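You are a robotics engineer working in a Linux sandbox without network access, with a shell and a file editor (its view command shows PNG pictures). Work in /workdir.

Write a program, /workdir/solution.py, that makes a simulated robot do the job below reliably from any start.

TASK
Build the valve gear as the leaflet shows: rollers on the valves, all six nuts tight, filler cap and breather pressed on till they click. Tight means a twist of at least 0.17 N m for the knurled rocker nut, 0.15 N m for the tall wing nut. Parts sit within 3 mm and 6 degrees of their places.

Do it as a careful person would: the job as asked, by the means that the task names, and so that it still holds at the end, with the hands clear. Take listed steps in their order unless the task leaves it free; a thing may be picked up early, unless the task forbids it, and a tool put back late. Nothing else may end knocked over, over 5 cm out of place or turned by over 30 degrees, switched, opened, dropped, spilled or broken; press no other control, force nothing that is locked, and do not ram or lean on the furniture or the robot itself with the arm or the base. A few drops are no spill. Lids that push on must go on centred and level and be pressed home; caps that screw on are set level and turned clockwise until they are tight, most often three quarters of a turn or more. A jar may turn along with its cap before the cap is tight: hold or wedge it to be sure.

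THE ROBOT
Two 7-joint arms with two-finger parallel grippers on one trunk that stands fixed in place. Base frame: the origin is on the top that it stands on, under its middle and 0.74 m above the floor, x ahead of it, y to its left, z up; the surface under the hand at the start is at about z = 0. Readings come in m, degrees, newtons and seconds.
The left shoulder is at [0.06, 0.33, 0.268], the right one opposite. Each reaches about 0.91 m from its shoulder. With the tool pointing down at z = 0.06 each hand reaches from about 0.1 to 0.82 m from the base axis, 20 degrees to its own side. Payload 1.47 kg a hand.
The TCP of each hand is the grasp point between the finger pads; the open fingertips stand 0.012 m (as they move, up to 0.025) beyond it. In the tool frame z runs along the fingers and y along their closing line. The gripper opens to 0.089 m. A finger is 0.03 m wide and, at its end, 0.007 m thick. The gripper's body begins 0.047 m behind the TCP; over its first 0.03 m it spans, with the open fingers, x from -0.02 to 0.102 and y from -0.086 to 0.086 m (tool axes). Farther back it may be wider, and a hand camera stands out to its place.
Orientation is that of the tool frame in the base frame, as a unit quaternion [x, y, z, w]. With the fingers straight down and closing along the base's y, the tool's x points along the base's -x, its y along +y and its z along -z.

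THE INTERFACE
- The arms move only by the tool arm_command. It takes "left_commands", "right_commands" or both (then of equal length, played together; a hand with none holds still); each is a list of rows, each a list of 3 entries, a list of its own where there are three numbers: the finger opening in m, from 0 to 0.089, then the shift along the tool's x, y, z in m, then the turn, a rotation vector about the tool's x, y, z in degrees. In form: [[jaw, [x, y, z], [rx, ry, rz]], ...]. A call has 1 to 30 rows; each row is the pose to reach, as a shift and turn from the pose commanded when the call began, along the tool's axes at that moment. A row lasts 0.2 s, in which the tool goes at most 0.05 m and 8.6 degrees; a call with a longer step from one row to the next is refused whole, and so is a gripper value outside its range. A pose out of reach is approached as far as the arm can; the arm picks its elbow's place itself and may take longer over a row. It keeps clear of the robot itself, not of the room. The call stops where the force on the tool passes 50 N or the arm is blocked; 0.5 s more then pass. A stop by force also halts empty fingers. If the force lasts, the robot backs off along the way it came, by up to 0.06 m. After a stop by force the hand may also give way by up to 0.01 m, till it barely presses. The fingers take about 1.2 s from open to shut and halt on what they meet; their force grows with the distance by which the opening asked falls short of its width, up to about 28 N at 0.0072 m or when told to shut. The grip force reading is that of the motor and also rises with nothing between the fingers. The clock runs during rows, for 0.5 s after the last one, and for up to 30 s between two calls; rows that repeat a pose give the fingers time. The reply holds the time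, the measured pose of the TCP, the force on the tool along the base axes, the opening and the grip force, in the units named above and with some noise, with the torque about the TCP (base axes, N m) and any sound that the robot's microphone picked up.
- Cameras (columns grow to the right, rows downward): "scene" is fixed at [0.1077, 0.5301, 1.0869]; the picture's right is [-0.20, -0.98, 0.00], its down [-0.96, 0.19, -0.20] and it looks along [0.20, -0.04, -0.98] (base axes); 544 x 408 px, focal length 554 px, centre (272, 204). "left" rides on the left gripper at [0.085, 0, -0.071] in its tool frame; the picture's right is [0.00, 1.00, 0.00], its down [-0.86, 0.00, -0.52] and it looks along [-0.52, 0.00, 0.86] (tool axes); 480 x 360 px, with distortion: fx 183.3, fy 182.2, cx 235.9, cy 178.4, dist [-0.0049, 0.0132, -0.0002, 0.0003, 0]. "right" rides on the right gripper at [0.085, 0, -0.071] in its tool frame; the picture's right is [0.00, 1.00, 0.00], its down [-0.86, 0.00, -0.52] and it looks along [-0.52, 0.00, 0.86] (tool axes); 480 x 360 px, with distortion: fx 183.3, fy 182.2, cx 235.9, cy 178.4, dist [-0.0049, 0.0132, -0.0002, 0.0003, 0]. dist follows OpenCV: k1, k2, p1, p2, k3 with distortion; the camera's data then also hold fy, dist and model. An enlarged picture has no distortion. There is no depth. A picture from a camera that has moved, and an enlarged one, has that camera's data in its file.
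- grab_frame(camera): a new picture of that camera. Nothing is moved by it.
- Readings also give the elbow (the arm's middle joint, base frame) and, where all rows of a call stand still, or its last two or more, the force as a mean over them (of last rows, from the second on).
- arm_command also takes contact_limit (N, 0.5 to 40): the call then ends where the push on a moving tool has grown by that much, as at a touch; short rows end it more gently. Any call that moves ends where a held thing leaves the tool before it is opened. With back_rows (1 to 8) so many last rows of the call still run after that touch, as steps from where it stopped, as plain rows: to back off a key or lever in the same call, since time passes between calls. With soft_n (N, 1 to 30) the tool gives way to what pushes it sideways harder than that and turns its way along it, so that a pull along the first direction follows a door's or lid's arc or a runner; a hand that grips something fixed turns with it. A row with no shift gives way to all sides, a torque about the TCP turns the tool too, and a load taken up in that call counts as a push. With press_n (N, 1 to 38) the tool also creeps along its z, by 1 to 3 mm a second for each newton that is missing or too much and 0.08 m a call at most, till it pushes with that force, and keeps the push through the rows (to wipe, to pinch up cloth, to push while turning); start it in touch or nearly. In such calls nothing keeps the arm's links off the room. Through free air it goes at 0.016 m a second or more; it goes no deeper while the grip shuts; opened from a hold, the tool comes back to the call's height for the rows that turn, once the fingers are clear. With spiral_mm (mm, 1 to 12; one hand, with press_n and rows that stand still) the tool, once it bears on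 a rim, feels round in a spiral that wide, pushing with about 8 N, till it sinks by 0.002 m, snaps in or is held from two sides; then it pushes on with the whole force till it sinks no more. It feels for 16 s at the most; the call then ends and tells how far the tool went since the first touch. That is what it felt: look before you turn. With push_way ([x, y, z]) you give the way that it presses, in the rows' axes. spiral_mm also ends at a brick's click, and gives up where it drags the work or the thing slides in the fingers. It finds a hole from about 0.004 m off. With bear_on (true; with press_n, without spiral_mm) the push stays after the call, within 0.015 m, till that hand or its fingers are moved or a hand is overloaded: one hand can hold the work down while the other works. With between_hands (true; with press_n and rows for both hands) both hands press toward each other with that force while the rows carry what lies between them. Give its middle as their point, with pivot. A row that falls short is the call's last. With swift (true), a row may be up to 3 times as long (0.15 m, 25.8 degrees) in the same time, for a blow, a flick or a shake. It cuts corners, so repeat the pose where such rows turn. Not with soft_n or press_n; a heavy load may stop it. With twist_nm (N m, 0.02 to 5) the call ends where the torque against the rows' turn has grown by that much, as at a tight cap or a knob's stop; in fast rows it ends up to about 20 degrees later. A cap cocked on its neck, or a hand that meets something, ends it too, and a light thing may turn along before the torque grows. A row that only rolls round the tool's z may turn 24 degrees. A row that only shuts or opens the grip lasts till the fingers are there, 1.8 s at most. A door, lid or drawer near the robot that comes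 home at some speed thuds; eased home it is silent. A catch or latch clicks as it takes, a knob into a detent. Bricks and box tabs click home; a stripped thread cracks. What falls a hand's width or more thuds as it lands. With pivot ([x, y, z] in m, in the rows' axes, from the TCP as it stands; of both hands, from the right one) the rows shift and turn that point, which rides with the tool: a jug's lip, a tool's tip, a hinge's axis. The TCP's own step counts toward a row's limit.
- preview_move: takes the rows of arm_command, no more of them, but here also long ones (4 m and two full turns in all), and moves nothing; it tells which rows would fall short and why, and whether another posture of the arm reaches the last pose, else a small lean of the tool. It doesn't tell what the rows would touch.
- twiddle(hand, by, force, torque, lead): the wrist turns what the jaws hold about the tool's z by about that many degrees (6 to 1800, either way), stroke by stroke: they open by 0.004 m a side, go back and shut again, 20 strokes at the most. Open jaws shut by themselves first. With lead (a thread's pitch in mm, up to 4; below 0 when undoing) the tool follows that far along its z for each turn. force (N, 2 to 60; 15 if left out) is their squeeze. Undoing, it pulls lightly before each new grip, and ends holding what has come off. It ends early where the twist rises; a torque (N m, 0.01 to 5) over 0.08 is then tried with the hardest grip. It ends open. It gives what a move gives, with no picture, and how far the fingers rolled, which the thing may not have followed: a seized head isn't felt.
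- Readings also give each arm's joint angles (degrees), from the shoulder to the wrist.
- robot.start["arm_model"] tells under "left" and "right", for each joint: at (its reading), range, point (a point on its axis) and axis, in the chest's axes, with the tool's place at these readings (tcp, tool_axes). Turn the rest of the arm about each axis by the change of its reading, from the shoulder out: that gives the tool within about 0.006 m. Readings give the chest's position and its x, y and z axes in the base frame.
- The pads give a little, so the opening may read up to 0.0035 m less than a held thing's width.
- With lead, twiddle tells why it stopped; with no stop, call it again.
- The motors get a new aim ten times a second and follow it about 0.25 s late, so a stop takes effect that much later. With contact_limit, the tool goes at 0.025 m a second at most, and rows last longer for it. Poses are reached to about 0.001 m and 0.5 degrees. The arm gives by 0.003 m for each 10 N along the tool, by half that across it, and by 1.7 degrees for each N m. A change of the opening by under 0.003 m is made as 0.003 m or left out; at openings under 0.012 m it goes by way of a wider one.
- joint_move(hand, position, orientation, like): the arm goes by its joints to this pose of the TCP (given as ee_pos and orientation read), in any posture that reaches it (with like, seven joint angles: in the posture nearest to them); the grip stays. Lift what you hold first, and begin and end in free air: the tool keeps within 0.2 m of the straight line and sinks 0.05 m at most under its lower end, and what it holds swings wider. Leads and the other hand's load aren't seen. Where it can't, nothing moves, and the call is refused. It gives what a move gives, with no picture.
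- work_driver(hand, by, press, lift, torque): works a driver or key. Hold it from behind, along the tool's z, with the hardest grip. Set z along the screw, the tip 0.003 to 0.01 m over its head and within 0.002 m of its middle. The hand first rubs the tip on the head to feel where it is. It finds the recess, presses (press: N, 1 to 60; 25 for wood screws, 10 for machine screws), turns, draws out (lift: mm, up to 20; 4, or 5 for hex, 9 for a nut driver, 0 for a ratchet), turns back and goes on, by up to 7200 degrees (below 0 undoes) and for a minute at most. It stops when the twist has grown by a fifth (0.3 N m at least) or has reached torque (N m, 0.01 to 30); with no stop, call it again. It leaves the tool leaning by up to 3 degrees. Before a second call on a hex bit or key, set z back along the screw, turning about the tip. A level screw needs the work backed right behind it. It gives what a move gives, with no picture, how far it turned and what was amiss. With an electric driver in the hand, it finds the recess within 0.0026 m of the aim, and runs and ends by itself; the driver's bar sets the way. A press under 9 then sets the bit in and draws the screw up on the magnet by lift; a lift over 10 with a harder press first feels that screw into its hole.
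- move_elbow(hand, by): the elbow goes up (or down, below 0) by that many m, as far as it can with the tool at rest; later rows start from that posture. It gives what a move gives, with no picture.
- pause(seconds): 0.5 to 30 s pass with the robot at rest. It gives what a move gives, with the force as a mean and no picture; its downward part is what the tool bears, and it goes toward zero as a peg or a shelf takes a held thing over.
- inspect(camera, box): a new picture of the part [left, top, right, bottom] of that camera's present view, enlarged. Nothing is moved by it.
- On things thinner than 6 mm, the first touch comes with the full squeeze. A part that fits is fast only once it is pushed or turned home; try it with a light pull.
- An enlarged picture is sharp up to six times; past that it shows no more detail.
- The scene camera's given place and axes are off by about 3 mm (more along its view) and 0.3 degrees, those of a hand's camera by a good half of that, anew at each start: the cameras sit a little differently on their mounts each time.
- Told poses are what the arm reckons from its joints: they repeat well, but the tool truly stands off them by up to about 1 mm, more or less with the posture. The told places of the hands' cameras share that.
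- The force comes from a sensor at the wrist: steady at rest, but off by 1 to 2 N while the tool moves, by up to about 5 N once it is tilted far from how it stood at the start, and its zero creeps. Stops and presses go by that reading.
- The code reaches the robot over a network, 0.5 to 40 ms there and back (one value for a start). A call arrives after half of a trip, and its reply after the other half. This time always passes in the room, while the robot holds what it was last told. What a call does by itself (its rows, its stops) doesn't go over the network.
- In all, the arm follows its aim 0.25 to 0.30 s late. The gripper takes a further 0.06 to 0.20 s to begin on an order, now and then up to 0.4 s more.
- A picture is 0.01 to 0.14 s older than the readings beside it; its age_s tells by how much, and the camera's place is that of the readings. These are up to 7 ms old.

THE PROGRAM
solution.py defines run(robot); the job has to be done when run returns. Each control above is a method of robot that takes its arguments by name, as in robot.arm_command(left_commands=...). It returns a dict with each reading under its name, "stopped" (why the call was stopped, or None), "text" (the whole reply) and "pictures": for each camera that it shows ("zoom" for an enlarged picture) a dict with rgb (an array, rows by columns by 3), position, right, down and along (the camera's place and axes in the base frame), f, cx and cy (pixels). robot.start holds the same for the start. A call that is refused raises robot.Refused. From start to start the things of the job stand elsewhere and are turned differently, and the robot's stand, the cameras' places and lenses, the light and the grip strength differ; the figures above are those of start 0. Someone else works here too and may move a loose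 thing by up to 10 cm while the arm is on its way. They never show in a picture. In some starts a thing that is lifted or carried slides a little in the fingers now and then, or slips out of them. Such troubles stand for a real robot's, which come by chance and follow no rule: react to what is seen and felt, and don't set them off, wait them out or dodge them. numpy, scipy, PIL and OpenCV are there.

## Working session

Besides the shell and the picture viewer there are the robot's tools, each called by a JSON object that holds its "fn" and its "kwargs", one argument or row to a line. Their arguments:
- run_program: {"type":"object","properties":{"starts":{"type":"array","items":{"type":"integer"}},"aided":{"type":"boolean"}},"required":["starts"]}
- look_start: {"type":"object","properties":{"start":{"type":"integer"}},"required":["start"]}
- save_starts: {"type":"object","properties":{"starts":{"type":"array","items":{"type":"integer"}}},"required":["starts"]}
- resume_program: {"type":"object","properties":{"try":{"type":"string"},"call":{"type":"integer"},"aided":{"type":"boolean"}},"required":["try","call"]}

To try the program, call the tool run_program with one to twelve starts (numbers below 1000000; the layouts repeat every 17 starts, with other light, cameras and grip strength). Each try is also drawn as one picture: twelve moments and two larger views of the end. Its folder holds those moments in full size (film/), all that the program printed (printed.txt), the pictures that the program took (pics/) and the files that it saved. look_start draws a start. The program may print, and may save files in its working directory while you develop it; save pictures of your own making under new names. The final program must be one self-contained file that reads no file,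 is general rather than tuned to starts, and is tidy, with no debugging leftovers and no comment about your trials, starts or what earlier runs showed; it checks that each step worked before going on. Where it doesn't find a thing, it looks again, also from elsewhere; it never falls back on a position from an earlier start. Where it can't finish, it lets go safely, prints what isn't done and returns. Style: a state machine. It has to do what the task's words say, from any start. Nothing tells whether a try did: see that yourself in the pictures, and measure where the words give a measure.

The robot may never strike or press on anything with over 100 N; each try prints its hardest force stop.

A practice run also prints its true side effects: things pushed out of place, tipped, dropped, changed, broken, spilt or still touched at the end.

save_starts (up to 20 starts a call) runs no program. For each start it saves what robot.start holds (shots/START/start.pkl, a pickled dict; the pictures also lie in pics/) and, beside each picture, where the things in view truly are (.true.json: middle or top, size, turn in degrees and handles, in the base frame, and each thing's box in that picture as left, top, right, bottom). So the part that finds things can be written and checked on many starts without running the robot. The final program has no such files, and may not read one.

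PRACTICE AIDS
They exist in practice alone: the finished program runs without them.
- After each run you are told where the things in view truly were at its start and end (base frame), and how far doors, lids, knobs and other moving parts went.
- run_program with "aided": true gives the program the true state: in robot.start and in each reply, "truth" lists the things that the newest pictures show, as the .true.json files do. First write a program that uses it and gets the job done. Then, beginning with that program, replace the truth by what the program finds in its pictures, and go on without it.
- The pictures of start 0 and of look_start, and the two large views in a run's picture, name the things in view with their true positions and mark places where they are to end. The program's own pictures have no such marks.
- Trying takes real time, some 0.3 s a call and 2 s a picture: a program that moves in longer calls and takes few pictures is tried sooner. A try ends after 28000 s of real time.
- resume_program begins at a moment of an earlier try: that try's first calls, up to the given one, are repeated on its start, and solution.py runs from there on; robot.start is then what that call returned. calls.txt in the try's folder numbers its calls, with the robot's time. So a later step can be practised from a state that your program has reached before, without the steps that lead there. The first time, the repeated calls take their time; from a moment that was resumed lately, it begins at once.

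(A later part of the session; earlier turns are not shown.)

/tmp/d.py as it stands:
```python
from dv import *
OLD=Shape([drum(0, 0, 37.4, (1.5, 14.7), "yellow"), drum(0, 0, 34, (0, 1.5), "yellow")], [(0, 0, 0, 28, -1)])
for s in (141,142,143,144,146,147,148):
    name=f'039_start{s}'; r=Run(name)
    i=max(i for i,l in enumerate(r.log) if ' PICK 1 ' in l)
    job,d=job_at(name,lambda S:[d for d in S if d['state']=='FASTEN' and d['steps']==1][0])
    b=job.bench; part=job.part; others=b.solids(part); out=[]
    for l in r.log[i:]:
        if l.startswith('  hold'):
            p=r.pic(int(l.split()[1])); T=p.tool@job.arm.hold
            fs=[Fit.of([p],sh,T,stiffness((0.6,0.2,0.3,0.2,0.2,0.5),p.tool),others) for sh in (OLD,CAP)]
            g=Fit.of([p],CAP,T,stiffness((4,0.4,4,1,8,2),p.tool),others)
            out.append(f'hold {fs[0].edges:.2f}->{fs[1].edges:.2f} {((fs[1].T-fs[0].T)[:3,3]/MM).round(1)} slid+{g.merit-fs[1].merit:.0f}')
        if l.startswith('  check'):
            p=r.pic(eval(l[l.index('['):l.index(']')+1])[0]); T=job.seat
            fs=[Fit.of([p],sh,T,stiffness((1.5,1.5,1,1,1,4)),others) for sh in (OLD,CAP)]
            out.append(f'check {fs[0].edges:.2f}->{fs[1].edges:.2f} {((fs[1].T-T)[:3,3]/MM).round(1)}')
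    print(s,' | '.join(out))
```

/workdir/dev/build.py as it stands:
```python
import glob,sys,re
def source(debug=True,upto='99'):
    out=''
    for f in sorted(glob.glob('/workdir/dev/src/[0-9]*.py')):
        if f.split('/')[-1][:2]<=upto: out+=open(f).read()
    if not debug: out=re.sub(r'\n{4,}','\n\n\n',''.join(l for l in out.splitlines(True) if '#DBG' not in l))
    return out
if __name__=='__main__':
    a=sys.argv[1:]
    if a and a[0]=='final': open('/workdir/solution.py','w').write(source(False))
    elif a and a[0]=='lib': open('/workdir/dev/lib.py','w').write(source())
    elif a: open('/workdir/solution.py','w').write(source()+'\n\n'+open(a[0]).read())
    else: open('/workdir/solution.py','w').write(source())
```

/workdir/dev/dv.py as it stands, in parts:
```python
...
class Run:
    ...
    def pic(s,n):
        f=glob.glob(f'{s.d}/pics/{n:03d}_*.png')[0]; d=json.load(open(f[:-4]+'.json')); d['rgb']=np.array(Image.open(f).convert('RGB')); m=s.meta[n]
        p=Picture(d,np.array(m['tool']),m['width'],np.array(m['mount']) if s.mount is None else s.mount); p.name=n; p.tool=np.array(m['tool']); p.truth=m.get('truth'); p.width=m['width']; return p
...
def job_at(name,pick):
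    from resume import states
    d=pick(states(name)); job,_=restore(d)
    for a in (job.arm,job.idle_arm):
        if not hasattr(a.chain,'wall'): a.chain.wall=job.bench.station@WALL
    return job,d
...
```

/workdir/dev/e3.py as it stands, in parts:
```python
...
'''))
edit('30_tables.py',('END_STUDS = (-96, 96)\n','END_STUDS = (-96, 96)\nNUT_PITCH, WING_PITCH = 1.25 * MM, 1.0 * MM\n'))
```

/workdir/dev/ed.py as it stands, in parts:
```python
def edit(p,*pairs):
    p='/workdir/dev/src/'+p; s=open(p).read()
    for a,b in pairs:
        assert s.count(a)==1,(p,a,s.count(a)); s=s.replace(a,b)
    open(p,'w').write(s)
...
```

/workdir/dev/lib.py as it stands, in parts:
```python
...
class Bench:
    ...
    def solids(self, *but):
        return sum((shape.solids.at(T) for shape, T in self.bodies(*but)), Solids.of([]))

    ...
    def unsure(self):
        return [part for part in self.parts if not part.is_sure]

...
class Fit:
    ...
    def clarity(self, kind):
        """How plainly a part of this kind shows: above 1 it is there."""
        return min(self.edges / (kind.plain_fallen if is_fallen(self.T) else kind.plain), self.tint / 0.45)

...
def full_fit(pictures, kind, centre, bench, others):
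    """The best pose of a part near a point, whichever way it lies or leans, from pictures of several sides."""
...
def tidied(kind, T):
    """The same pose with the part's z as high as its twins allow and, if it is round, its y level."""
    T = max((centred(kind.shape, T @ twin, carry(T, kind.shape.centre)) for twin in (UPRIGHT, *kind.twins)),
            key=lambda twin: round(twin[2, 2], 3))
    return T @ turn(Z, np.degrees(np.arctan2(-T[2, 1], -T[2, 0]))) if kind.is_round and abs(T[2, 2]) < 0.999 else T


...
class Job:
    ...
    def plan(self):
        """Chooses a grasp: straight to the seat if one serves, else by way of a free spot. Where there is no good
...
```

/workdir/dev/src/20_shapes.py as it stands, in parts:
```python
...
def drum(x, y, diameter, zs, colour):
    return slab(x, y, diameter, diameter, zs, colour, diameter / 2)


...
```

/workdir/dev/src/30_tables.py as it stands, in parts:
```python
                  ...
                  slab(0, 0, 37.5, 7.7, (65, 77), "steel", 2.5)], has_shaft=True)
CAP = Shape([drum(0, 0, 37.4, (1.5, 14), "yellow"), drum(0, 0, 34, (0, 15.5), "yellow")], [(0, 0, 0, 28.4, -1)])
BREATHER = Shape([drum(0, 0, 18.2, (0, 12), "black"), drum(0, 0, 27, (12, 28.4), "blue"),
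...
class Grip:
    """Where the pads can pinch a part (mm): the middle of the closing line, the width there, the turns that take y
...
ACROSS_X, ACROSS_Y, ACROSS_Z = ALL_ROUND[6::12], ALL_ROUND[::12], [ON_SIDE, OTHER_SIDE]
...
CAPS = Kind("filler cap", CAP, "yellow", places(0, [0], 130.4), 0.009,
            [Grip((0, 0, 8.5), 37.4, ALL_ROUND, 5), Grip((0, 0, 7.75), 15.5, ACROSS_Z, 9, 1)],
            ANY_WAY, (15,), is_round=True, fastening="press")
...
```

```bash
cd /workdir; cat > /tmp/e.py <<'EOF'
from ed import *
edit('30_tables.py',
 ('''(1.5, 14), "yellow"), drum(0, 0, 34, (0, 15.5)''','''(1.5, 14.5), "yellow"), drum(0, 0, 34, (0, 16)'''),
 ('Grip((0, 0, 7.75), 15.5, ACROSS_Z, 9, 1)','Grip((0, 0, 8), 16, ACROSS_Z, 9, 1)'))
EOF
cd dev; PYTHONPATH=. python3 /tmp/e.py; cd ..; ./py /tmp/d.py
cat > /tmp/c.py <<'EOF'
from dv import *
name='040_start146'; r=Run(name)
job,d=job_at(name,lambda S:[d for d in S if d['state']=='MEASURE' and d['t']>1245][0])
b=job.bench; cap=[p for p in b.parts if p.kind is CAPS][0]
for ns in ((861,863),(868,870),(890,892)):
    f=full_fit([r.pic(n) for n in ns],CAPS,cap.centre,b,b.solids(cap,*b.unsure())); print(f,f.clarity(CAPS))
cap.T=tidied(CAPS,f.T); cap.setbacks=0; b.failed_tools=[]; job.part=cap
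print(job.plan())
EOF
./py /tmp/c.py; cat dev/t7.py
```

```text
141 hold 0.72->0.68 [-0.2 -0.1  0.4] slid+-1 | hold 0.71->0.70 [-0.2 -0.2  0.4] slid+0 | check 0.82->0.70 [0.6 0.  0.3]
142 hold 0.76->0.74 [ 0.1 -0.2  0.4] slid+-0 | hold 0.62->0.63 [ 0.2 -0.1  0.4] slid+-1 | check 0.74->0.66 [-0.3 -0.4  0.2]
143 hold 0.69->0.69 [ 0.2 -0.2  0.4] slid+-0 | hold 0.63->0.65 [ 0.2 -0.1  0.3] slid+0 | check 0.73->0.67 [-0.8 -0.1  0.8]
144 hold 0.77->0.74 [-0.1  0.2  0.4] slid+0 | hold 0.77->0.73 [-0.2  0.2  0.4] slid+0 | check 0.80->0.73 [ 0.6 -0.5  0.7]
146 hold 0.69->0.66 [-0.2 -0.2  0.4] slid+1 | hold 0.60->0.60 [0.3 0.1 0.5] slid+0 | check 0.74->0.63 [ 0.  -0.4 -0.2]
147 hold 0.73->0.70 [ 0.2 -0.1  0.4] slid+1 | hold 0.66->0.67 [0.2 0.1 0.4] slid+-0 | check 0.78->0.72 [-0.3  0.8  0.2]
148 hold 0.66->0.66 [0.2 0.2 0.4] slid+1 | hold 0.57->0.55 [0.1 0.3 0.3] slid+4 | check 0.70->0.67 [ 0.  -0.5 -1.1]
<(298.3,367.1,16.9) yaw 4.2 tilt 10.7v m480 e0.61 t0.97> 1.2239435012437052
<(299.1,367.4,18.4) yaw 21.9 tilt 11.1v m480 e0.60 t0.98> 1.2033155277021073
<(300.7,368.4,18.1) yaw -10.3 tilt 13.3v m481 e0.60 t0.98> 1.1939452325833766
class DropJob(Job):
    """Begins at the gasket and drops parts on purpose."""
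    def __init__(self, robot):
        super().__init__(robot)
        self.rng = np.random.default_rng(int(abs(np.asarray(robot.start["pictures"]["left"]["rgb"]).astype(int).sum())))
        self.dropped = set()
        del self.steps[:-6]

    def drop(self, where):
        arm = self.arm
        say('DROP', where, self.part.kind.name, show(self.part.T))
        arm.jaw(min(arm.width + 0.012, WIDEST))
        raise Trouble('dropped on purpose')

    def fit(self):
        arm, n = self.arm, len(self.steps)
        if n not in self.dropped:
            self.dropped.add(n)
            u, f = self.rng.random(), self.rng.uniform(0.15, 1.0)
            if u < {6: 0.3, 5: 0.3, 4: 1.0, 3: 0.7, 2: 0.6, 1: 0.6}[n]:
                mid = arm.aim.copy()
                mid[:3, 3] += f * (self.seat[:3, 3] - self.part.T[:3, 3])
                low = carry(self.part.T, self.part.shape.cloud)[:, 2].min()
                mid[2, 3] = arm.aim[2, 3] + 0.06 - low
                rise = Relief(self.bench.solids(self.part)).rise((mid @ arm.hold)[None], columns(self.part.shape.cloud), 15)[0]
                mid[2, 3] += max(0, rise + 0.03) + self.rng.uniform(0, 0.03)
                arm.travel(mid @ turn(Y, self.rng.uniform(-8, 8)))
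                self.drop('way')
        return super().fit()

    def finish(self):
        super().finish()
        if 1 < len(self.steps) < 5 and self.bench.station is not None:
            say('SKIPPED', self.kind.name)
            self.steps.pop(0)
            self.part, self.setbacks, self.searches, self.skips = None, 0, 0, getattr(self, 'skips', 0) + 1
            return State.CHOOSE if self.skips < 2 else None


PATIENCE = 10


def run(robot):
    DropJob(robot).run()Traceback (most recent call last):
  File "/tmp/c.py", line 8, in <module>
    print(job.plan())
          ~~~~~~~~^^
  File "/workdir/dev/lib.py", line 2308, in plan
    self.stance = part.kind.is_small and not part.stands and not is_on_stud(part, self.goal) and at_drag(arm, part)
                                                                                                 ~~~~~~~^^^^^^^^^^^
  File "/workdir/dev/lib.py", line 2057, in at_drag
    return first_reached(arm, easiest(arm, stances, drag_path))
  File "/workdir/dev/lib.py", line 1890, in first_reached
    return next((s for s in itertools.islice(stances, 40) if arm.reaches(s.T, s.opening)), None)
  File "/workdir/dev/lib.py", line 1890, in <genexpr>
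    return next((s for s in itertools.islice(stances, 40) if arm.reaches(s.T, s.opening)), None)
                                                             ~~~~~~~~~~~^^^^^^^^^^^^^^^^
  File "/workdir/dev/lib.py", line 1554, in reaches
    text = self.robot.preview_move(**{self.side + "_commands": [row]})["text"]
           ^^^^^^^^^^^^^^^^^^^^^^^
AttributeError: 'NoneType' object has no attribute 'preview_move'
```

```bash
cd /workdir; python3 dev/build.py final; python3 dev/lint.py; wc solution.py; grep -n "DBG\|say(\|open(\|pickle\|truth" solution.py | head; sed -n 1,112p solution.py
```

```text
unused globals []
unused methods ['get_ready', 'search', 'identify', 'choose', 'measure', 'plan', 'drag', 'pick', 'fit', 'fasten', 'leave', 'slip_out', 'twiddle', 'strokes', 'press', 'check', 'recover', 'finish']
long lines [1224]
  2624  17739 138852 solution.py
1956:def pulls_into_open(bench, part, relief):
1989:    for (rank, pull), ahead in itertools.product(enumerate(pulls_into_open(bench, part, relief)[:4]), (0.35, 0.7, 0, -0.6)):
"""Builds the valve gear shown on the leaflet.

The hand camera finds every part by fitting its known shape to the edges in the pictures.
A state machine takes the parts in the leaflet's order through: find, pick, fit, fasten, check.
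Lengths are in metres and angles in degrees, except in the tables of shapes (millimetres).
"""
import itertools
from collections import Counter
from contextlib import suppress
from dataclasses import dataclass, field, replace
from enum import Enum, auto
from functools import cached_property, lru_cache

import cv2
import numpy as np
from scipy.spatial.transform import Rotation

cv2.setNumThreads(1)
MM = 0.001
X, Y, Z = np.eye(3)


# ---------------------------------------------------------------- poses (4 x 4 matrices)

def pose(place=(0, 0, 0), axes=None):
    T = np.eye(4)
    T[:3, 3] = place
    if axes is not None:
        T[:3, :3] = axes
    return T


def spin(vector):
    """The rotation matrix of a rotation vector in degrees."""
    return Rotation.from_rotvec(vector, degrees=True).as_matrix()


def spin_of(axes):
    return Rotation.from_matrix(axes[:3, :3]).as_rotvec(degrees=True)


def turn(axis, degrees):
    return pose(axes=spin(axis * degrees))


def shift(x=0.0, y=0.0, z=0.0):
    return pose((x, y, z))


def inverse(T):
    return pose(-T[:3, :3].T @ T[:3, 3], T[:3, :3].T)


def carry(T, points):
    return np.asarray(points) @ T[:3, :3].T + T[:3, 3]


def carry_all(poses, points):
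    return points @ poses[:, :3, :3].transpose(0, 2, 1) + poses[:, None, :3, 3]


def columns(points):
    """Points as columns of x, y, z and 1."""
    return np.insert(points, 3, 1, axis=1).T.astype(np.float32)


def nudge(T, step, about):
    """T after a shift step[:3] and a turn step[3:] (radians) about a point."""
    R = Rotation.from_rotvec(step[3:]).as_matrix()
    return pose(about + step[:3] - R @ about, R) @ T


def unit(v):
    return v / np.maximum(np.linalg.norm(v, axis=-1, keepdims=True), 1e-12)


def span(a, b=0.0):
    return float(np.linalg.norm(np.subtract(a, b)))


def wrap(degrees):
    return (degrees + 180) % 360 - 180


def yaw_of(T):
    return float(np.degrees(np.arctan2(T[1, 0], T[0, 0])))


def angle(a, b):
    return float(np.degrees(np.arccos(np.clip(unit(a) @ unit(b), -1, 1))))


def tilt_of(T):
    return angle(T[:3, 2], Z)


def is_fallen(T):
    return 45 < tilt_of(T) < 135


def tool_down(yaw, pitch=0.0):
    """The tool pointing down with its camera towards yaw; a positive pitch lifts the camera's side."""
    return turn(Z, yaw) @ turn(Y, -pitch) @ turn(X, 180)


# ---------------------------------------------------------------- solids and shapes

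@dataclass
class Solid:
    """A rounded rectangle drawn out along its own z; a cylinder when the rounding is full."""
    T: np.ndarray
    half: np.ndarray
```

```bash
cd /workdir; sed -n 1,94p dev/src/40_vision.py; sed -n 252,270p dev/src/40_vision.py; cat dev/src/50_arm.py
```

```text
# ---------------------------------------------------------------- pictures

class Picture:
    """A picture of the hand camera, with the tool's pose and opening; `mount` corrects the told camera frame."""

    def __init__(self, data, tool, width, mount):
        self.rgb = np.asarray(data["rgb"], np.uint8)
        u, _, vt = np.linalg.svd(np.array([data["right"], data["down"], data["along"]], float).T)
        self.told = pose(carry(tool, CAMERA[:3, 3]), u @ vt)
        self.T, self.hand = self.told @ mount, gripper(round(width / MM)).at(tool)
        self.f = np.array([data["f"], data.get("fy", data["f"])], float)
        self.middle = np.array([data["cx"], data["cy"]], float) - 0.5
        self.dist = data.get("dist")
        self.size, self.spreads = np.array(self.rgb.shape[1::-1]), {}

    @property
    def eye(self):
        return self.T[:3, 3]

    def project(self, points):
        v = (np.asarray(points) - self.eye) @ self.T[:3, :3]
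        xy = v[..., :2] / np.maximum(v[..., 2:], 1e-3)
        if self.dist is not None:
            r2 = np.minimum((xy ** 2).sum(-1, keepdims=True), 4.0)
            xy = xy * (1 + r2 * (self.dist[0] + r2 * self.dist[1]))
        return xy * self.f + self.middle

    def on_level(self, pixels, height):
        """The points at that height which some pixels show."""
        rays = np.insert((pixels - self.middle) / self.f, 2, 1, axis=-1) @ self.T[:3, :3].T
        return self.eye + rays * (height - self.eye[2]) / np.minimum(rays[..., 2:], -0.05)

    @property
    def pixels(self):
        return np.dstack(np.meshgrid(*map(np.arange, self.size)))

    def inside(self, pixels, border=3):
        return ((pixels >= border) & (pixels <= self.size - 1 - border)).all(-1)

    def scale(self, point):
        """Pixels to the metre at that point."""
        return self.f[0] / max((point - self.eye) @ self.T[:3, 2], 0.02)

    def blockers(self, others):
        return self.hand if others is None else others + self.hand

    @cached_property
    def tones(self):
        """The picture on a logarithmic scale, on which edges count alike in light and in shade."""
        return np.log(cv2.GaussianBlur(self.rgb.astype(np.float32), (0, 0), 0.9) + 18)

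    @cached_property
    def tints(self):
        """How well each pixel suits each colour, from 0 to 1; colours are judged against the bench's green."""
        r, g, b = cv2.split(np.log(cv2.GaussianBlur(self.rgb.astype(np.float32), (0, 0), 1.0) + 8))
        hues = np.dstack([r - g, g - b, (r + g + b) / 3])
        bare = (r - g < 0.06) & (g - b > 0.15) & (g - b < 0.5) & (2 * g - r - b > 0.24) & (g > 3.8)
        hues = hues - (np.median(hues[bare], 0) if bare.sum() > 3000 else BENCH_GREEN)
        local = cv2.blur(cv2.blur(np.dstack([hues * bare[..., None], bare]), (61, 61)), (61, 61))
        warm, yellow, light = cv2.split(hues - local[..., :3] / (local[..., 3:] + 0.03))
        green = (ramp(yellow - warm, -0.22, -0.12) * ramp(yellow, 0.22, 0.12) * ramp(light, -1.4, -1.0)
                 * ramp(light, 0.4, 0.25))
        grey = (1 - green) * ramp(yellow, 0.25, 0.1) * ramp(warm, 0.5, 0.35)
        golden = ramp(yellow, 0.12, 0.25) * ramp(yellow - 1.3 * warm, -0.05, 0.1)
        dark, bright = grey * ramp(light, 0.3, 0.1), ramp(light, 0.15, 0.3)
        return {"green": green, "steel": grey, "dark": dark, "black": dark, "cream": grey * ramp(light, -0.1, 0.2),
                "gold": np.maximum(golden, 0.35 + 0.5 * bright - 0.35 * dark), "yellow": golden,
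                "blue": grey * ramp(yellow, 0.1, -0.35), "red": ramp(warm - yellow, 0.3, 0.6),
                "cork": ramp(warm, 0.17, 0.27) * ramp(yellow - 0.45 * warm, -0.12, 0.0) * (1 - golden)}

    @cached_property
    def ridges(self):
        """Thin lines along the edges, as two channels that hold twice the edge's direction."""
        gx, gy = (cv2.Sobel(self.tones, cv2.CV_32F, dx, 1 - dx, scale=0.125) for dx in (1, 0))
        xx, yy, xy = (gx * gx).sum(2), (gy * gy).sum(2), (gx * gy).sum(2)
        power, way = xx + yy, 0.5 * np.arctan2(2 * xy, xx - yy)
        here, across = self.pixels, np.dstack([np.cos(way), np.sin(way)])
        crest = (power >= sample(power, here + across)) & (power > sample(power, here - across))
        weight = crest * np.abs(across).max(2) / (power + EDGE_CONTRAST ** 2)
        return np.dstack([(xx - yy) * weight, 2 * xy * weight]).astype(np.float32)

    def spread_ridges(self, sigma):
        sigma = max(0.8, round(sigma * 2) / 2)
        if sigma not in self.spreads:
            blurred = cv2.GaussianBlur(self.ridges, (0, 0), sigma) * np.float32(2.6 * sigma)
            self.spreads[sigma] = blurred / np.maximum(1, np.linalg.norm(blurred, axis=2, keepdims=True))
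        return self.spreads[sigma]

    def outline(self, shape, T, others=None):
        """The shape's visible edge points, their pixels and the edges' normals in the picture."""
        points, tangents = shape.edges_seen(T, self.eye, self.blockers(others))
        pixels = self.project(points)


def calibrate(pictures, station):
    """Fits the head's pose and the error in the camera's mounting to pictures of the head from several sides."""
    prior = shift(*station[:2, 3]) @ turn(Z, yaw_of(station))
    A, b = np.zeros((12, 12)), np.zeros(12)
    A[:6, :6], A[6:, 6:] = stiffness((50, 50, 0.5, 0.15, 0.15, 5)), stiffness((1.7, 1.7, 1.7, 0.2, 0.2, 0.2))
    for picture in pictures:
        T = slide([picture], HEAD, station, box_of_shifts((7, 7, 0), 1), 1.2)
        T = refine([picture], HEAD, T, stiffness((5, 5, 3, 0.3, 0.3, 1)))
        measured = edge_equations(picture, HEAD, T, None, 0.4 * MM)[0]
        weight = np.linalg.inv(np.linalg.inv(measured + np.eye(6)) + np.linalg.inv(stiffness((0.6,) * 3 + (0.1,) * 3)))
        R, arm = picture.told[:3, :3], carry(T, HEAD.centre) - picture.eye
        J = np.hstack([np.eye(6), -np.block([[R, np.cross(R.T, arm).T], [np.zeros((3, 3)), R]])])
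        A, b = A + J.T @ weight @ J, b + J.T @ weight @ difference(T, prior, HEAD)
        say('  head view', picture.name, show(T))  #DBG
    answer = np.linalg.solve(A, b)
    return nudge(prior, answer[:6], carry(prior, HEAD.centre)), nudge(pose(), answer[6:], np.zeros(3))


# ---------------------------------------------------------------- the arm's postures

class Trouble(Exception):
    """A step did not work; the state machine decides what to do about it."""


TOOL_SPHERES = np.array([(0, 0, 5, 25), (0, 30, -25, 25), (0, -30, -25, 25), (5, 30, -70, 35), (5, -30, -70, 35),
                         (-35, 0, -105, 30), (85, 0, -75, 25), (0, 0, -130, 45), (0, 0, -190, 42),
                         (0, 0, -250, 45)]) * MM
FOOT_GUARD = np.array([(x, side * y, z, distance) for side in (-1, 1) for x, y, z, distance in (
    (0, 30, -40, 101), (0, 60, -80, 90), (85, 0, -80, 86), (-40, 0, -80, 85), (0, 60, 0, 69), (40, 60, 0, 51),
    (-40, 60, 0, 48))]) * MM  # points of the tool frame, and how far the arm keeps them from its own foot's axis
DETOURS = np.vstack([[(0, shoulder, 0, elbow, 0, 0, 0) for shoulder, elbow in ((0, 0), (-15, -20), (10, -25), (-25, -45))],
                     np.random.default_rng(0).normal(0, (20, 20, 30, 25, 20, 20, 0), (60, 7))])  # joint angles added midway
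HARD = 4.0  # the strain from which a posture is not used
ASIDES = [(swing, -back, 0, back / 2, 0, 0, 0) for swing in (0, -45, 45, -90) for back in (0, 35)]  # where else to flip


def effort(posture, others, bend=0):
    """What it takes to go from a posture to each of the others. Flipping the wrist over takes more, flipping it
    back is welcome, and ending with it bent against the sign of bend takes most."""
    flip = (others[:, 5] * posture[5] < 0) * (1.0 if posture[5] > 0 else -0.4)
    return np.linalg.norm(others - posture, axis=1) / 500 + flip + 2.5 * (others[:, 5] * bend < 0)


class Chain:
    """One arm's joints. Postures are rows of seven angles."""

    def __init__(self, start, side):
        model = start["arm_model"][side]
        chest = pose(start["chest position"], np.array(start["chest axes"]).T)
        self.at, (self.low, self.high) = np.array(model["at"]), np.array(model["range"]).T
        self.points, self.axes = carry(chest, model["point"]), unit(np.array(model["axis"]) @ chest[:3, :3].T)
        self.tool = chest @ pose(model["tcp"], Rotation.from_matrix(np.array(model["tool_axes"]).T).as_matrix())
        self.foot = self.points[0] * (1, 1, 0)
        self.wall = shift(10.0)  # the wall behind the bench, across its own x; far off till the station is found

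    def frames(self, q):
        """The tool's poses, and a point on each joint's axis and that axis."""
        T, points, axes = np.tile(np.eye(4), (len(q), 1, 1)), [], []
        for point, axis, turned in zip(self.points, self.axes, np.radians(q - self.at).T):
            points.append(T[:, :3, :3] @ point + T[:, :3, 3])
            axes.append(T[:, :3, :3] @ axis)
            K = np.cross(np.eye(3), axis)
            step = np.tile(np.eye(4), (len(q), 1, 1))
            step[:, :3, :3] += np.multiply.outer(np.sin(turned), K) + np.multiply.outer(1 - np.cos(turned), K @ K)
            step[:, :3, 3] = point - step[:, :3, :3] @ point
            T = T @ step
        return T @ self.tool, np.stack(points, 1), np.stack(axes, 1)

    def solve(self, targets, seeds, rounds=30):
        """Postures that reach the targets, found from the seeds by least steps, and which of them do."""
        q = np.clip(seeds, self.low + 1, self.high - 1)
        targets, error = np.broadcast_to(targets, (len(q), 4, 4)), np.ones((len(q), 6))
        for _ in range(rounds):
            i = np.nonzero(np.abs(error).max(1) > 1e-4)[0]
            if not len(i):
                break
            T, points, axes = self.frames(q[i])
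            turned = Rotation.from_matrix(targets[i, :3, :3] @ T[:, :3, :3].transpose(0, 2, 1)).as_rotvec()
            error[i] = np.hstack([targets[i, :3, 3] - T[:, :3, 3], 0.25 * turned])
            J = np.concatenate([np.cross(axes, T[:, None, :3, 3] - points), 0.25 * axes], 2)
            for _ in range(2):
                square = J.transpose(0, 2, 1) @ J + 2e-5 * np.eye(6)
                step = np.degrees(J @ np.linalg.solve(square, error[i, :, None]))[..., 0]
                at_end = ((q[i] >= self.high - 1) & (step > 0)) | ((q[i] <= self.low + 1) & (step < 0))
                J = J * ~at_end[..., None]
            step *= np.minimum(1, 25 / (np.abs(step).max(1, keepdims=True) + 1e-9))
            q[i] = np.clip(q[i] + step, self.low + 1, self.high - 1)
        return q, np.abs(error).max(1) < 5e-4

    def seeds(self, target):
        """Postures to start from: the elbow swung to either side, the wrist plain or flipped."""
        dx, dy, _ = carry(target, (0, 0, -0.25)) - self.foot
        way, heading = self.axes[0, 2], np.degrees(np.arctan2(dy, dx))
        q = np.array([(way * heading + swing, -25, -swing, 130, roll, bend, 0) for swing in (0, -35, 35, -70, 70)
                      for roll, bend in ((0, 70), (-160, -65), (160, -65))], float)
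        T, _, axes = self.frames(q)
        own_x, own_z = T[:, :3, 0], axes[:, 6]
        q[:, 6] = np.degrees(np.arctan2(np.cross(own_x, target[:3, 0])[:, None] @ own_z[..., None],
                                        (own_x @ target[:3, 0])[:, None, None]))[:, 0, 0]
        return q

    def off_foot(self, tools):
        """For each tool pose, how much farther the hand is from the arm's own foot than it has to be."""
        points = carry_all(tools, FOOT_GUARD[:, :3]) - self.foot
        points[..., 2] = np.maximum(0, points[..., 2] - 0.25)
        return (np.linalg.norm(points, axis=2) - FOOT_GUARD[:, 3]).min(1)

    def room(self, q):
        """The least gap between the hand or forearm and the arm's own foot and upper arm, the mast, the other
        arm's foot, the bench and the wall, or between the elbow and the tallest things on the bench."""
        T, points, _ = self.frames(q)
        shoulder, elbow, wrist = points[:, 1], points[:, 3], points[:, 5]
        forearm = np.stack([wrist + share * (elbow - wrist) for share in (0, 0.3, 0.65)], 1)
        balls = np.concatenate([carry_all(T, TOOL_SPHERES[:, :3]), forearm], 1)
        radii = np.append(TOOL_SPHERES[:, 3], (0.055, 0.05, 0.05))
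        gaps = [(balls[..., 2] - radii)[:, -5:].min(1), self.off_foot(T), elbow[:, 2] - 0.21,
                (-carry(inverse(self.wall), balls)[..., 0] - radii).min(1)]
        foot, mast, mirror = np.tile(self.foot, (len(q), 1)), np.zeros((len(q), 3)), (1, -1, 1)
        for a, b, radius, upto in ((foot, shoulder, 0.052, -1), (shoulder, shoulder, 0.08, -1), (shoulder, elbow, 0.06, -2),
                                   (mast, mast + Z, 0.06, None), (foot * mirror, shoulder * mirror, 0.11, None)):
            line, v = (b - a)[:, None], balls - a[:, None]
            t = np.clip((v * line).sum(2) / ((line ** 2).sum(2) + 1e-9), 0, 1)
            gaps.append((np.linalg.norm(v - t[..., None] * line, axis=2) - radii - radius)[:, :upto].min(1))
        return np.min(gaps, 0)

    def strain(self, q):
        """How awkward each posture is: 0 is easy, above 3 is barely usable."""
        slack, room, points = np.minimum(q - self.low, self.high - q), self.room(q), self.frames(q)[1]
        ahead, aside, _ = ((points[:, 5] - self.foot) * (1, np.sign(self.foot[1]), 1)).T
        x, y, z = points[:, 3].T
        elbow_out = 2.5 * ramp(z, 0.4, 0.22) + ramp(np.hypot(x, y), 0.16, 0.08) * ramp(z, 0.5, 0.38)
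        behind_mast = (ramp(np.degrees(np.arctan2(aside, ahead)), -85, -110)
                       + 4 * ramp(ahead, -0.04, -0.1) * ramp(aside, -0.2, -0.28))
        return (np.maximum(0, 1 - slack / 18) ** 2 @ (3, 1.5, 1.5, 1.5, 1.5, 1.5, 4.5)
                + np.maximum(0, 1 - room / 0.035) ** 2 * 2 + ramp(room, 0.015, 0.0)
                + np.maximum(0, 1 - np.abs(q[:, 5]) / 20) + np.maximum(0, 1 - q[:, 3] / 45) ** 2 * 3
                + (q[:, 2] / 120) ** 2 + 0.5 * (q[:, 5] < 0) + 1.2 * behind_mast + elbow_out)

    def postures(self, paths, near, bend=0):
        """For each path (a few tool poses), the posture at its first pose from which all are easiest, and its strain."""
        paths = np.array(paths)
        seeds = np.array([np.vstack([self.seeds(path[0]), near]) for path in paths])
        count, q, first, strain = seeds.shape[1], seeds.reshape(-1, 7), None, 0
        for targets in paths.transpose(1, 0, 2, 3):
            q, reached = self.solve(np.repeat(targets, count, 0), q)
            first = q if first is None else first
            strain = np.maximum(strain, np.where(reached, self.strain(q), np.inf))
        costs = strain + effort(near, first, bend) + 10 * (strain >= HARD)
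        best = costs.reshape(-1, count).argmin(1) + count * np.arange(len(paths))
        return first[best], strain[best]

    def ways(self, first, last):
        """Yields ways from posture to posture that keep off the robot: straight, or by a detour that stays high.
        A way is a list of legs; to flip over, the wrist first rolls and then bends, where there is room for that."""
        least = min(0.01, *self.room(np.array([first, last]))) - 0.005
        wave, routes = np.sin(np.linspace(0, np.pi, 25))[:, None], [[first, last]]

        def is_free(way):
            heights = self.frames(way)[0][:, 2, 3]
            return (0.15 < heights.min() and heights.max() < 0.65 and ((way > self.low) & (way < self.high)).all()
                    and self.room(way).min() > least)

        if first[5] * last[5] < 0:
            bent = min(first, last, key=lambda q: q[5]) + ASIDES
            flips = [(np.where(np.arange(7) == 5, 30, q), q)[::1 if first[5] > 0 else -1] for q in bent]
            routes = [[first, *flip, last] for flip in flips if is_free(np.linspace(*flip, 25))]
        for detour, route in itertools.product(DETOURS, routes):
            legs = [np.linspace(a, b, 25) + wave * detour * (len(route) == 2 or min(a[5], b[5]) > 0)
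                    for a, b in zip(route, route[1:]) if span(a, b) > 0]
            if legs and is_free(np.vstack(legs)):
                yield legs
```

```bash
cd /workdir; cat dev/src/55_moves.py
```

```text
# ---------------------------------------------------------------- moving and looking

def between(start, end, fraction):
    turned = spin(fraction * spin_of(end @ inverse(start)))
    return pose(start[:3, 3] + fraction * (end[:3, 3] - start[:3, 3]), turned @ start[:3, :3])


def line(start, end, step=0.04, degrees=7.5):
    """Tool poses from start to end, a row apart, with a gentle start and stop."""
    count = int(np.ceil(max(span(end[:3, 3], start[:3, 3]) / step, span(spin_of(end @ inverse(start))) / degrees, 1)))
    return [between(start, end, f) for f in (np.append(np.arange(count) + 0.5, count) / count if count > 1 else [1.0])]


def raised(T, height):
    return shift(z=max(0.0, height - T[2, 3])) @ T


def swung(a, b):
    """The least rotation that takes direction a to direction b."""
    axis = np.cross(a, b)
    return pose(axes=spin(unit(axis if span(axis) > 1e-9 else np.cross(a, (0.3, 0.5, 0.8))) * angle(a, b)))


def stops_on(poses, at):
    """Where to stop next on a way through poses, the best first: as far on as the way is fairly straight."""
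    gone = np.cumsum([0] + [span(a[:3, 3], b[:3, 3]) for a, b in zip(poses, poses[1:])])
    return sorted(range(len(poses) - 1, at, -2), key=lambda i: abs(gone[i] - gone[at] - 0.3))


class Arm:
    """One arm with its gripper and camera."""

    def __init__(self, robot, side, bench):
        self.robot, self.side, self.bench = robot, side, bench
        self.chain, self.mount = Chain(robot.start, side), pose()
        self.lens = robot.start["pictures"][side]
        self.load = self.hold = self.held_width = None  # the part in the fingers, its pose in the tool frame, its width
        self.sounds = ""
        self.read(robot.start)
        self.aim, self.opening = self.T, min(self.width, WIDEST)  # what was last commanded

    def read(self, reply):
        side = self.side
        self.T = pose(reply[side + "_ee_pos"], Rotation.from_quat(reply[side + "_orientation"]).as_matrix())
        self.q = np.array(reply[side + "_joint angles"])
        self.width, self.force = reply[side + "_width"], np.array(reply[side + "_wrist_force"])
        self.reply, self.torque = reply, np.array(reply[side + "_torque"])
        self.sounds += str(reply.get("heard") or "")
        if self.load:
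            self.load.T = self.T @ self.hold

    def call(self, control, aim=None, **arguments):
        """Calls a control that moves the arm, and keeps track of the commanded pose, which rows start from."""
        try:
            self.read(getattr(self.robot, control)(**arguments))
        except self.robot.Refused as refusal:
            raise Trouble(f"{control} was refused: {refusal}") from refusal
        followed = aim is not None and not self.reply["stopped"] and self.off(aim) < 0.003
        self.aim = between(aim, self.T, 0.25) if followed else self.T
        return self.reply

    def rows(self, rows, **options):
        """Plays rows of (opening, shift, turn) given in the tool's present axes."""
        opening, step, turned = rows[-1]
        commands = [[float(jaw), [float(v) for v in a], [float(v) for v in b]] for jaw, a, b in rows]
        self.call("arm_command", self.aim @ pose(step, spin(turned)), **{self.side + "_commands": commands}, **options)
        self.opening = opening
        trace(self, rows, options)  #DBG
        return self.reply

    def follow(self, poses, opening=None, **options):
        opening = self.opening if opening is None else opening
        while True:
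            count = 1
            while count < min(30, len(poses)) and span(spin_of(inverse(self.aim) @ poses[count])) < 165:
                count += 1
            steps, poses = [inverse(self.aim) @ T for T in poses[:count]], poses[count:]
            reply = self.rows([(opening, step[:3, 3], spin_of(step)) for step in steps], **options)
            if reply["stopped"] or not poses or self.off(poses[0]) > 0.06:
                return reply
            poses = line(self.aim, poses[0]) + poses[1:]

    def off(self, T):
        """How far the tool is from T, a degree counting as 2 mm."""
        return max(span(self.T[:3, 3], T[:3, 3]), 2 * MM * span(spin_of(inverse(self.T) @ T)))

    def arrive(self, T):
        if self.reply["stopped"] or self.off(T) > 0.02:
            raise Trouble(f"the arm fell short by {self.off(T):.3f} m: {self.reply['stopped']}")

    def go(self, T, opening=None, step=0.04):
        self.follow(line(self.aim, T, step) + [T], opening)
        self.arrive(T)

    def feel(self, T, limit, step=0.002):
        """Goes slowly towards T and tells whether a touch stopped it."""
        return bool(self.follow(line(self.aim, T, step, 2) + [T], contact_limit=limit)["stopped"])

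    def reaches(self, T, opening):
        """Whether the robot itself finds a posture for T that keeps clear of its own body."""
        step = inverse(self.aim) @ T
        row = [opening, step[:3, 3].tolist(), spin_of(step).tolist()]
        text = self.robot.preview_move(**{self.side + "_commands": [row]})["text"]
        if "short by" in text: say('  preview', show(T), text[:400].replace('\n', ' | '))  #DBG
        return "short by" not in text or ("another posture" in text and "no clear" not in text)

    def jaw(self, opening):
        return self.rows([(opening, (0, 0, 0), (0, 0, 0))] * 2)

    def push(self, force, turns=(0,) * 5, **options):
        """Presses straight down, standing still or turning about the vertical."""
        down = -self.T[2, :3]
        return self.rows([(self.opening, (0, 0, 0), a * down) for a in turns], press_n=force, push_way=down.tolist(),
                         **options)

    def body(self, opening=None):
        """The gripper and its load in the tool frame."""
        solids = gripper(round(max(self.width, opening or 0) / MM))
        return solids + self.load.shape.solids.at(self.hold) if self.load else solids

    def is_clear(self, poses, body, obstacles):
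        """Whether the hand keeps off all things on this way; over its two ends it may pass closer."""
        ends = [(T[:2, 3], min(obstacles.gap(body.at(T)) - MM, 0.005)) for T in (poses[0], poses[-1])]
        return all(obstacles.gap(body.at(T)) >= min([0.015] + [gap + 0.15 * span(T[:2, 3], at) for at, gap in ends])
                   for T in poses[1:-1])

    def strain_along(self, poses):
        """The worst strain on the way if the joints follow these poses by least steps, and the last posture."""
        way = [self.q]
        for T in poses:
            q, reached = self.chain.solve(T, way[-1][None], 6)
            if not reached[0]:
                return np.inf, self.q
            way.append(q[0])
        return self.chain.strain(np.array(way[1:])).max(), way[-1]

    @property
    def bend(self):
        """The sign of the wrist's bend if that is to be kept, else 0: flipping over would swing a load wide."""
        return np.sign(self.q[5]) if self.load else 0

    def unwind(self):
        """Rolls the wrist back from the end of its range, where screwing may have left it."""
        if abs(self.q[6]) > 168:
            self.feel(self.aim @ turn(Z, 18 * np.sign(self.q[6])), 8)

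    def travel(self, T, then=(), opening=None, bend=0):
        """Goes through free air to T, in a posture from which the poses in then can be reached as well."""
        self.unwind()
        body, obstacles, bend = self.body(opening), self.bench.obstacles(self.load), bend or self.bend
        (posture,), (strain,) = self.chain.postures([[T, *then]], self.q, bend)
        if strain > HARD:
            raise Trouble("no posture reaches there")
        allowed, start, awkward = max(strain, self.chain.strain(self.q[None])[0]) + 0.5, self.aim, []
        for height in (0, 0.1, 0.16, 0.22):
            corners = [start, raised(start, height), raised(T, height), T]
            legs = [(a, b) for a, b in zip(corners, corners[1:]) if not np.allclose(a, b)]
            way = [start] + [step for a, b in legs for step in line(a, b)]
            if len(way) < 26 and self.is_clear([start] + [s for a, b in legs for s in line(a, b, 0.015)], body, obstacles):
                worst, q = self.strain_along(way + [s for a, b in zip((T, *then), then) for s in line(a, b)])
                is_bent_right = q[5] * posture[5] > 0 or not bend and q[5] > 0
                if worst <= allowed and self.chain.strain(q[None])[0] <= strain + 0.5 and is_bent_right:
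                    if self.follow(way[1:] + [T], opening)["stopped"] or self.off(T) < 0.02:
                        return self.arrive(T)
                    awkward = []
                    break
                if worst < HARD:
                    awkward.append(way)
        if not self.swing(T, then, opening, bend, body, obstacles):
            if not awkward:
                raise Trouble("no clear way leads there")
            self.follow(awkward[0][1:] + [T], opening)
            self.arrive(T)

    def swing(self, T, then, opening, bend, body, obstacles):
        """Travels by the joints, well above the work, where straight moves would wind the arm up; false if it cannot."""
        ways = []
        for height, back in itertools.product((0.2, 0.27, 0.36), (0.0, 0.06, 0.11)):
            begin, end = (raised(P @ shift(z=-back * (P[2, 3] < height)), height) for P in (self.aim, T))
            rise, first = self.strain_along(line(self.aim, begin))
            (last,), (strain,) = self.chain.postures([[end, T, *then]], first, bend)
            cost = max(rise, strain) + self.chain.strain(last[None])[0] + 0.2 * len(ways) + 4 * (last[5] * bend < 0)
            if cost == np.inf:
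                continue
            for legs in itertools.islice(self.chain.ways(first, last), 8):
                poses = list(self.chain.frames(np.vstack(legs))[0])
                if self.is_clear(line(self.aim, begin) + poses + line(end, T), body, obstacles):
                    ways.append((cost, begin, legs))
                    break
            if ways and ways[-1][0] < 2:
                break
        if not ways:
            return False
        _, begin, legs = min(ways, key=lambda way: way[0])
        say('  swing', show(self.T), np.round(self.q), '->', show(T), np.round(legs[-1][-1]), len(legs))  #DBG
        if self.off(begin) > 0.01:
            self.follow(line(self.aim, begin))
        for joints in legs:
            self.follow_joints(joints)
        self.go(T, opening)
        return True

    def follow_joints(self, joints):
        """Goes through a row of postures, with stops that keep the tool to their way; by rows where that is refused."""
        poses, at = self.chain.frames(joints)[0], 0
        while at < len(joints) - 1:
            stop = next((i for i in stops_on(poses, at)[:5] if self.joint_move(poses[i], joints[i])), None)
            if stop is None:
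                stop = min(at + 3, len(joints) - 1)
                self.go(poses[stop])
            at = stop

    def joint_move(self, T, posture):
        """Goes by the joints to T; false if the robot refuses."""
        try:
            self.call("joint_move", hand=self.side, position=T[:3, 3].tolist(), like=posture.tolist(),
                      orientation=Rotation.from_matrix(T[:3, :3]).as_quat().tolist())
        except Trouble as trouble:
            open('trace.txt', 'a').write(f'refused {np.round(posture)} {show(T)} {trouble}\n')  #DBG
            return False
        trace(self, [], f'joint_move {np.round(posture)}')  #DBG
        self.arrive(T)
        return True

    def picture(self, points=None, margin=0.0):
        """A picture from where the camera is, enlarged to hold the points with a margin round them."""
        if points is None:
            reply = self.robot.grab_frame(camera=self.side)
        else:
            whole = Picture(self.lens, self.T, self.width, self.mount)
            whole.T = self.T @ CAMERA
            pixels = np.clip(whole.project(points), 0, whole.size)
            half = (pixels.max(0) - pixels.min(0)) / 2 + margin * whole.scale(np.mean(points, 0))
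            half = np.array([4, 3]) * int(np.clip(np.ceil(max(half / (4, 3))), 10, whole.size[1] // 6))
            middle = np.clip(np.round((pixels.max(0) + pixels.min(0)) / 2), half, whole.size - half)
            box = [int(v) for v in (*(middle - half), *(middle + half))]
            reply = self.robot.inspect(camera=self.side, box=box)
        data = reply["pictures"][self.side if points is None else "zoom"]
        picture = Picture(data, self.T, self.width, self.mount)
        note_picture(self, picture, reply)  #DBG
        return picture

    def look(self, points, distance, margin, unlike=(), yaw=None, opening=None, at=None):
        """Takes the camera to where it sees the points from above, but unlike from some earlier eyes; takes a picture."""
        middle, solids = points.mean(0), self.bench.solids(at)
        sights = [-Z] + [spin(Z * a) @ spin(Y * lean) @ -Z for lean in (18, 36) for a in range(0, 360, 45)]
        views = []
        for sight in sights:
            eye = middle - distance * sight
            cost = abs(angle(sight, -Z) - 18 * isinstance(at, Part)) / 50 + 4 * solids.hide(points, eye).mean() + sum(
                2.5 * max(0.0, 1 - angle(sight, middle - earlier) / 33) for earlier in unlike)
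            for heading in (yaw_of(self.T) if yaw is None else yaw) + np.arange(0, 360, 45):
                R = swung(-Z, sight) @ tool_down(heading, 12)
                T = pose(eye - carry(R, CAMERA[:3, 3])) @ R
                turned = span(spin_of(T @ inverse(self.T))) if yaw is None else 2 * abs(wrap(heading - yaw))
                views.append((cost + turned / 200 + angle(T[:3, 2], -Z) / 100, T))
        views = sorted(views, key=lambda view: view[0])[:70]
        postures, strains = self.chain.postures([[T] for _, T in views], self.q)
        body, obstacles, tries = self.body(opening), self.bench.obstacles(self.load), 0
        for i in np.argsort([cost for cost, _ in views] + 0.7 * strains + effort(self.q, postures)):
            if strains[i] < 2.5 and tries < 4 and obstacles.gap(body.at(views[i][1])) > 0.018:
                try:
                    self.travel(views[i][1], opening=opening)
                    return self.picture(points, margin)
                except Trouble as trouble:
                    say('view failed', trouble)  #DBG
                    tries += 1
        raise Trouble("the camera cannot be brought there")
```

```bash
cd /workdir; sed -n 1224p solution.py; sed -i 's/^DETOURS = np.vstack(\[\[(0, shoulder, 0, elbow, 0, 0, 0) for shoulder, elbow in ((0, 0), (-15, -20), (10, -25), (-25, -45))\],$/DETOURS = np.vstack([[(0, shoulder, 0, elbow, 0, 0, 0) for shoulder, elbow in ((0, 0), (-15, -20), (10, -25), (-25, -45))],/' dev/src/50_arm.py; cat > /tmp/e.py <<'EOF'
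from ed import *
edit('50_arm.py',
 ('''DETOURS = np.vstack([[(0, shoulder, 0, elbow, 0, 0, 0) for shoulder, elbow in ((0, 0), (-15, -20), (10, -25), (-25, -45))],
                     np.random.default_rng(0).normal(0, (20, 20, 30, 25, 20, 20, 0), (60, 7))])  # joint angles added midway
''','''DETOURS = np.vstack([  # joint angles that are added midway
    [(0, shoulder, 0, elbow, 0, 0, 0) for shoulder, elbow in ((0, 0), (-15, -20), (10, -25), (-25, -45))],
    np.random.default_rng(0).normal(0, (20, 20, 30, 25, 20, 20, 0), (60, 7))])
'''))
EOF
cd dev; PYTHONPATH=. python3 /tmp/e.py; cd ..; python3 dev/build.py final; python3 dev/lint.py | tail -1; cp solution.py dev/final_041.py; cp -r dev/src dev/src_041; df -h . | tail -1
```

```text
    return centred(shape, T, picture.on_level(picture.project(centre), max(centre[2], bench.floor(centre) + shape.height(T))))
long lines [1224]
/dev/vda        252G  8.5G   73G  11% /
```

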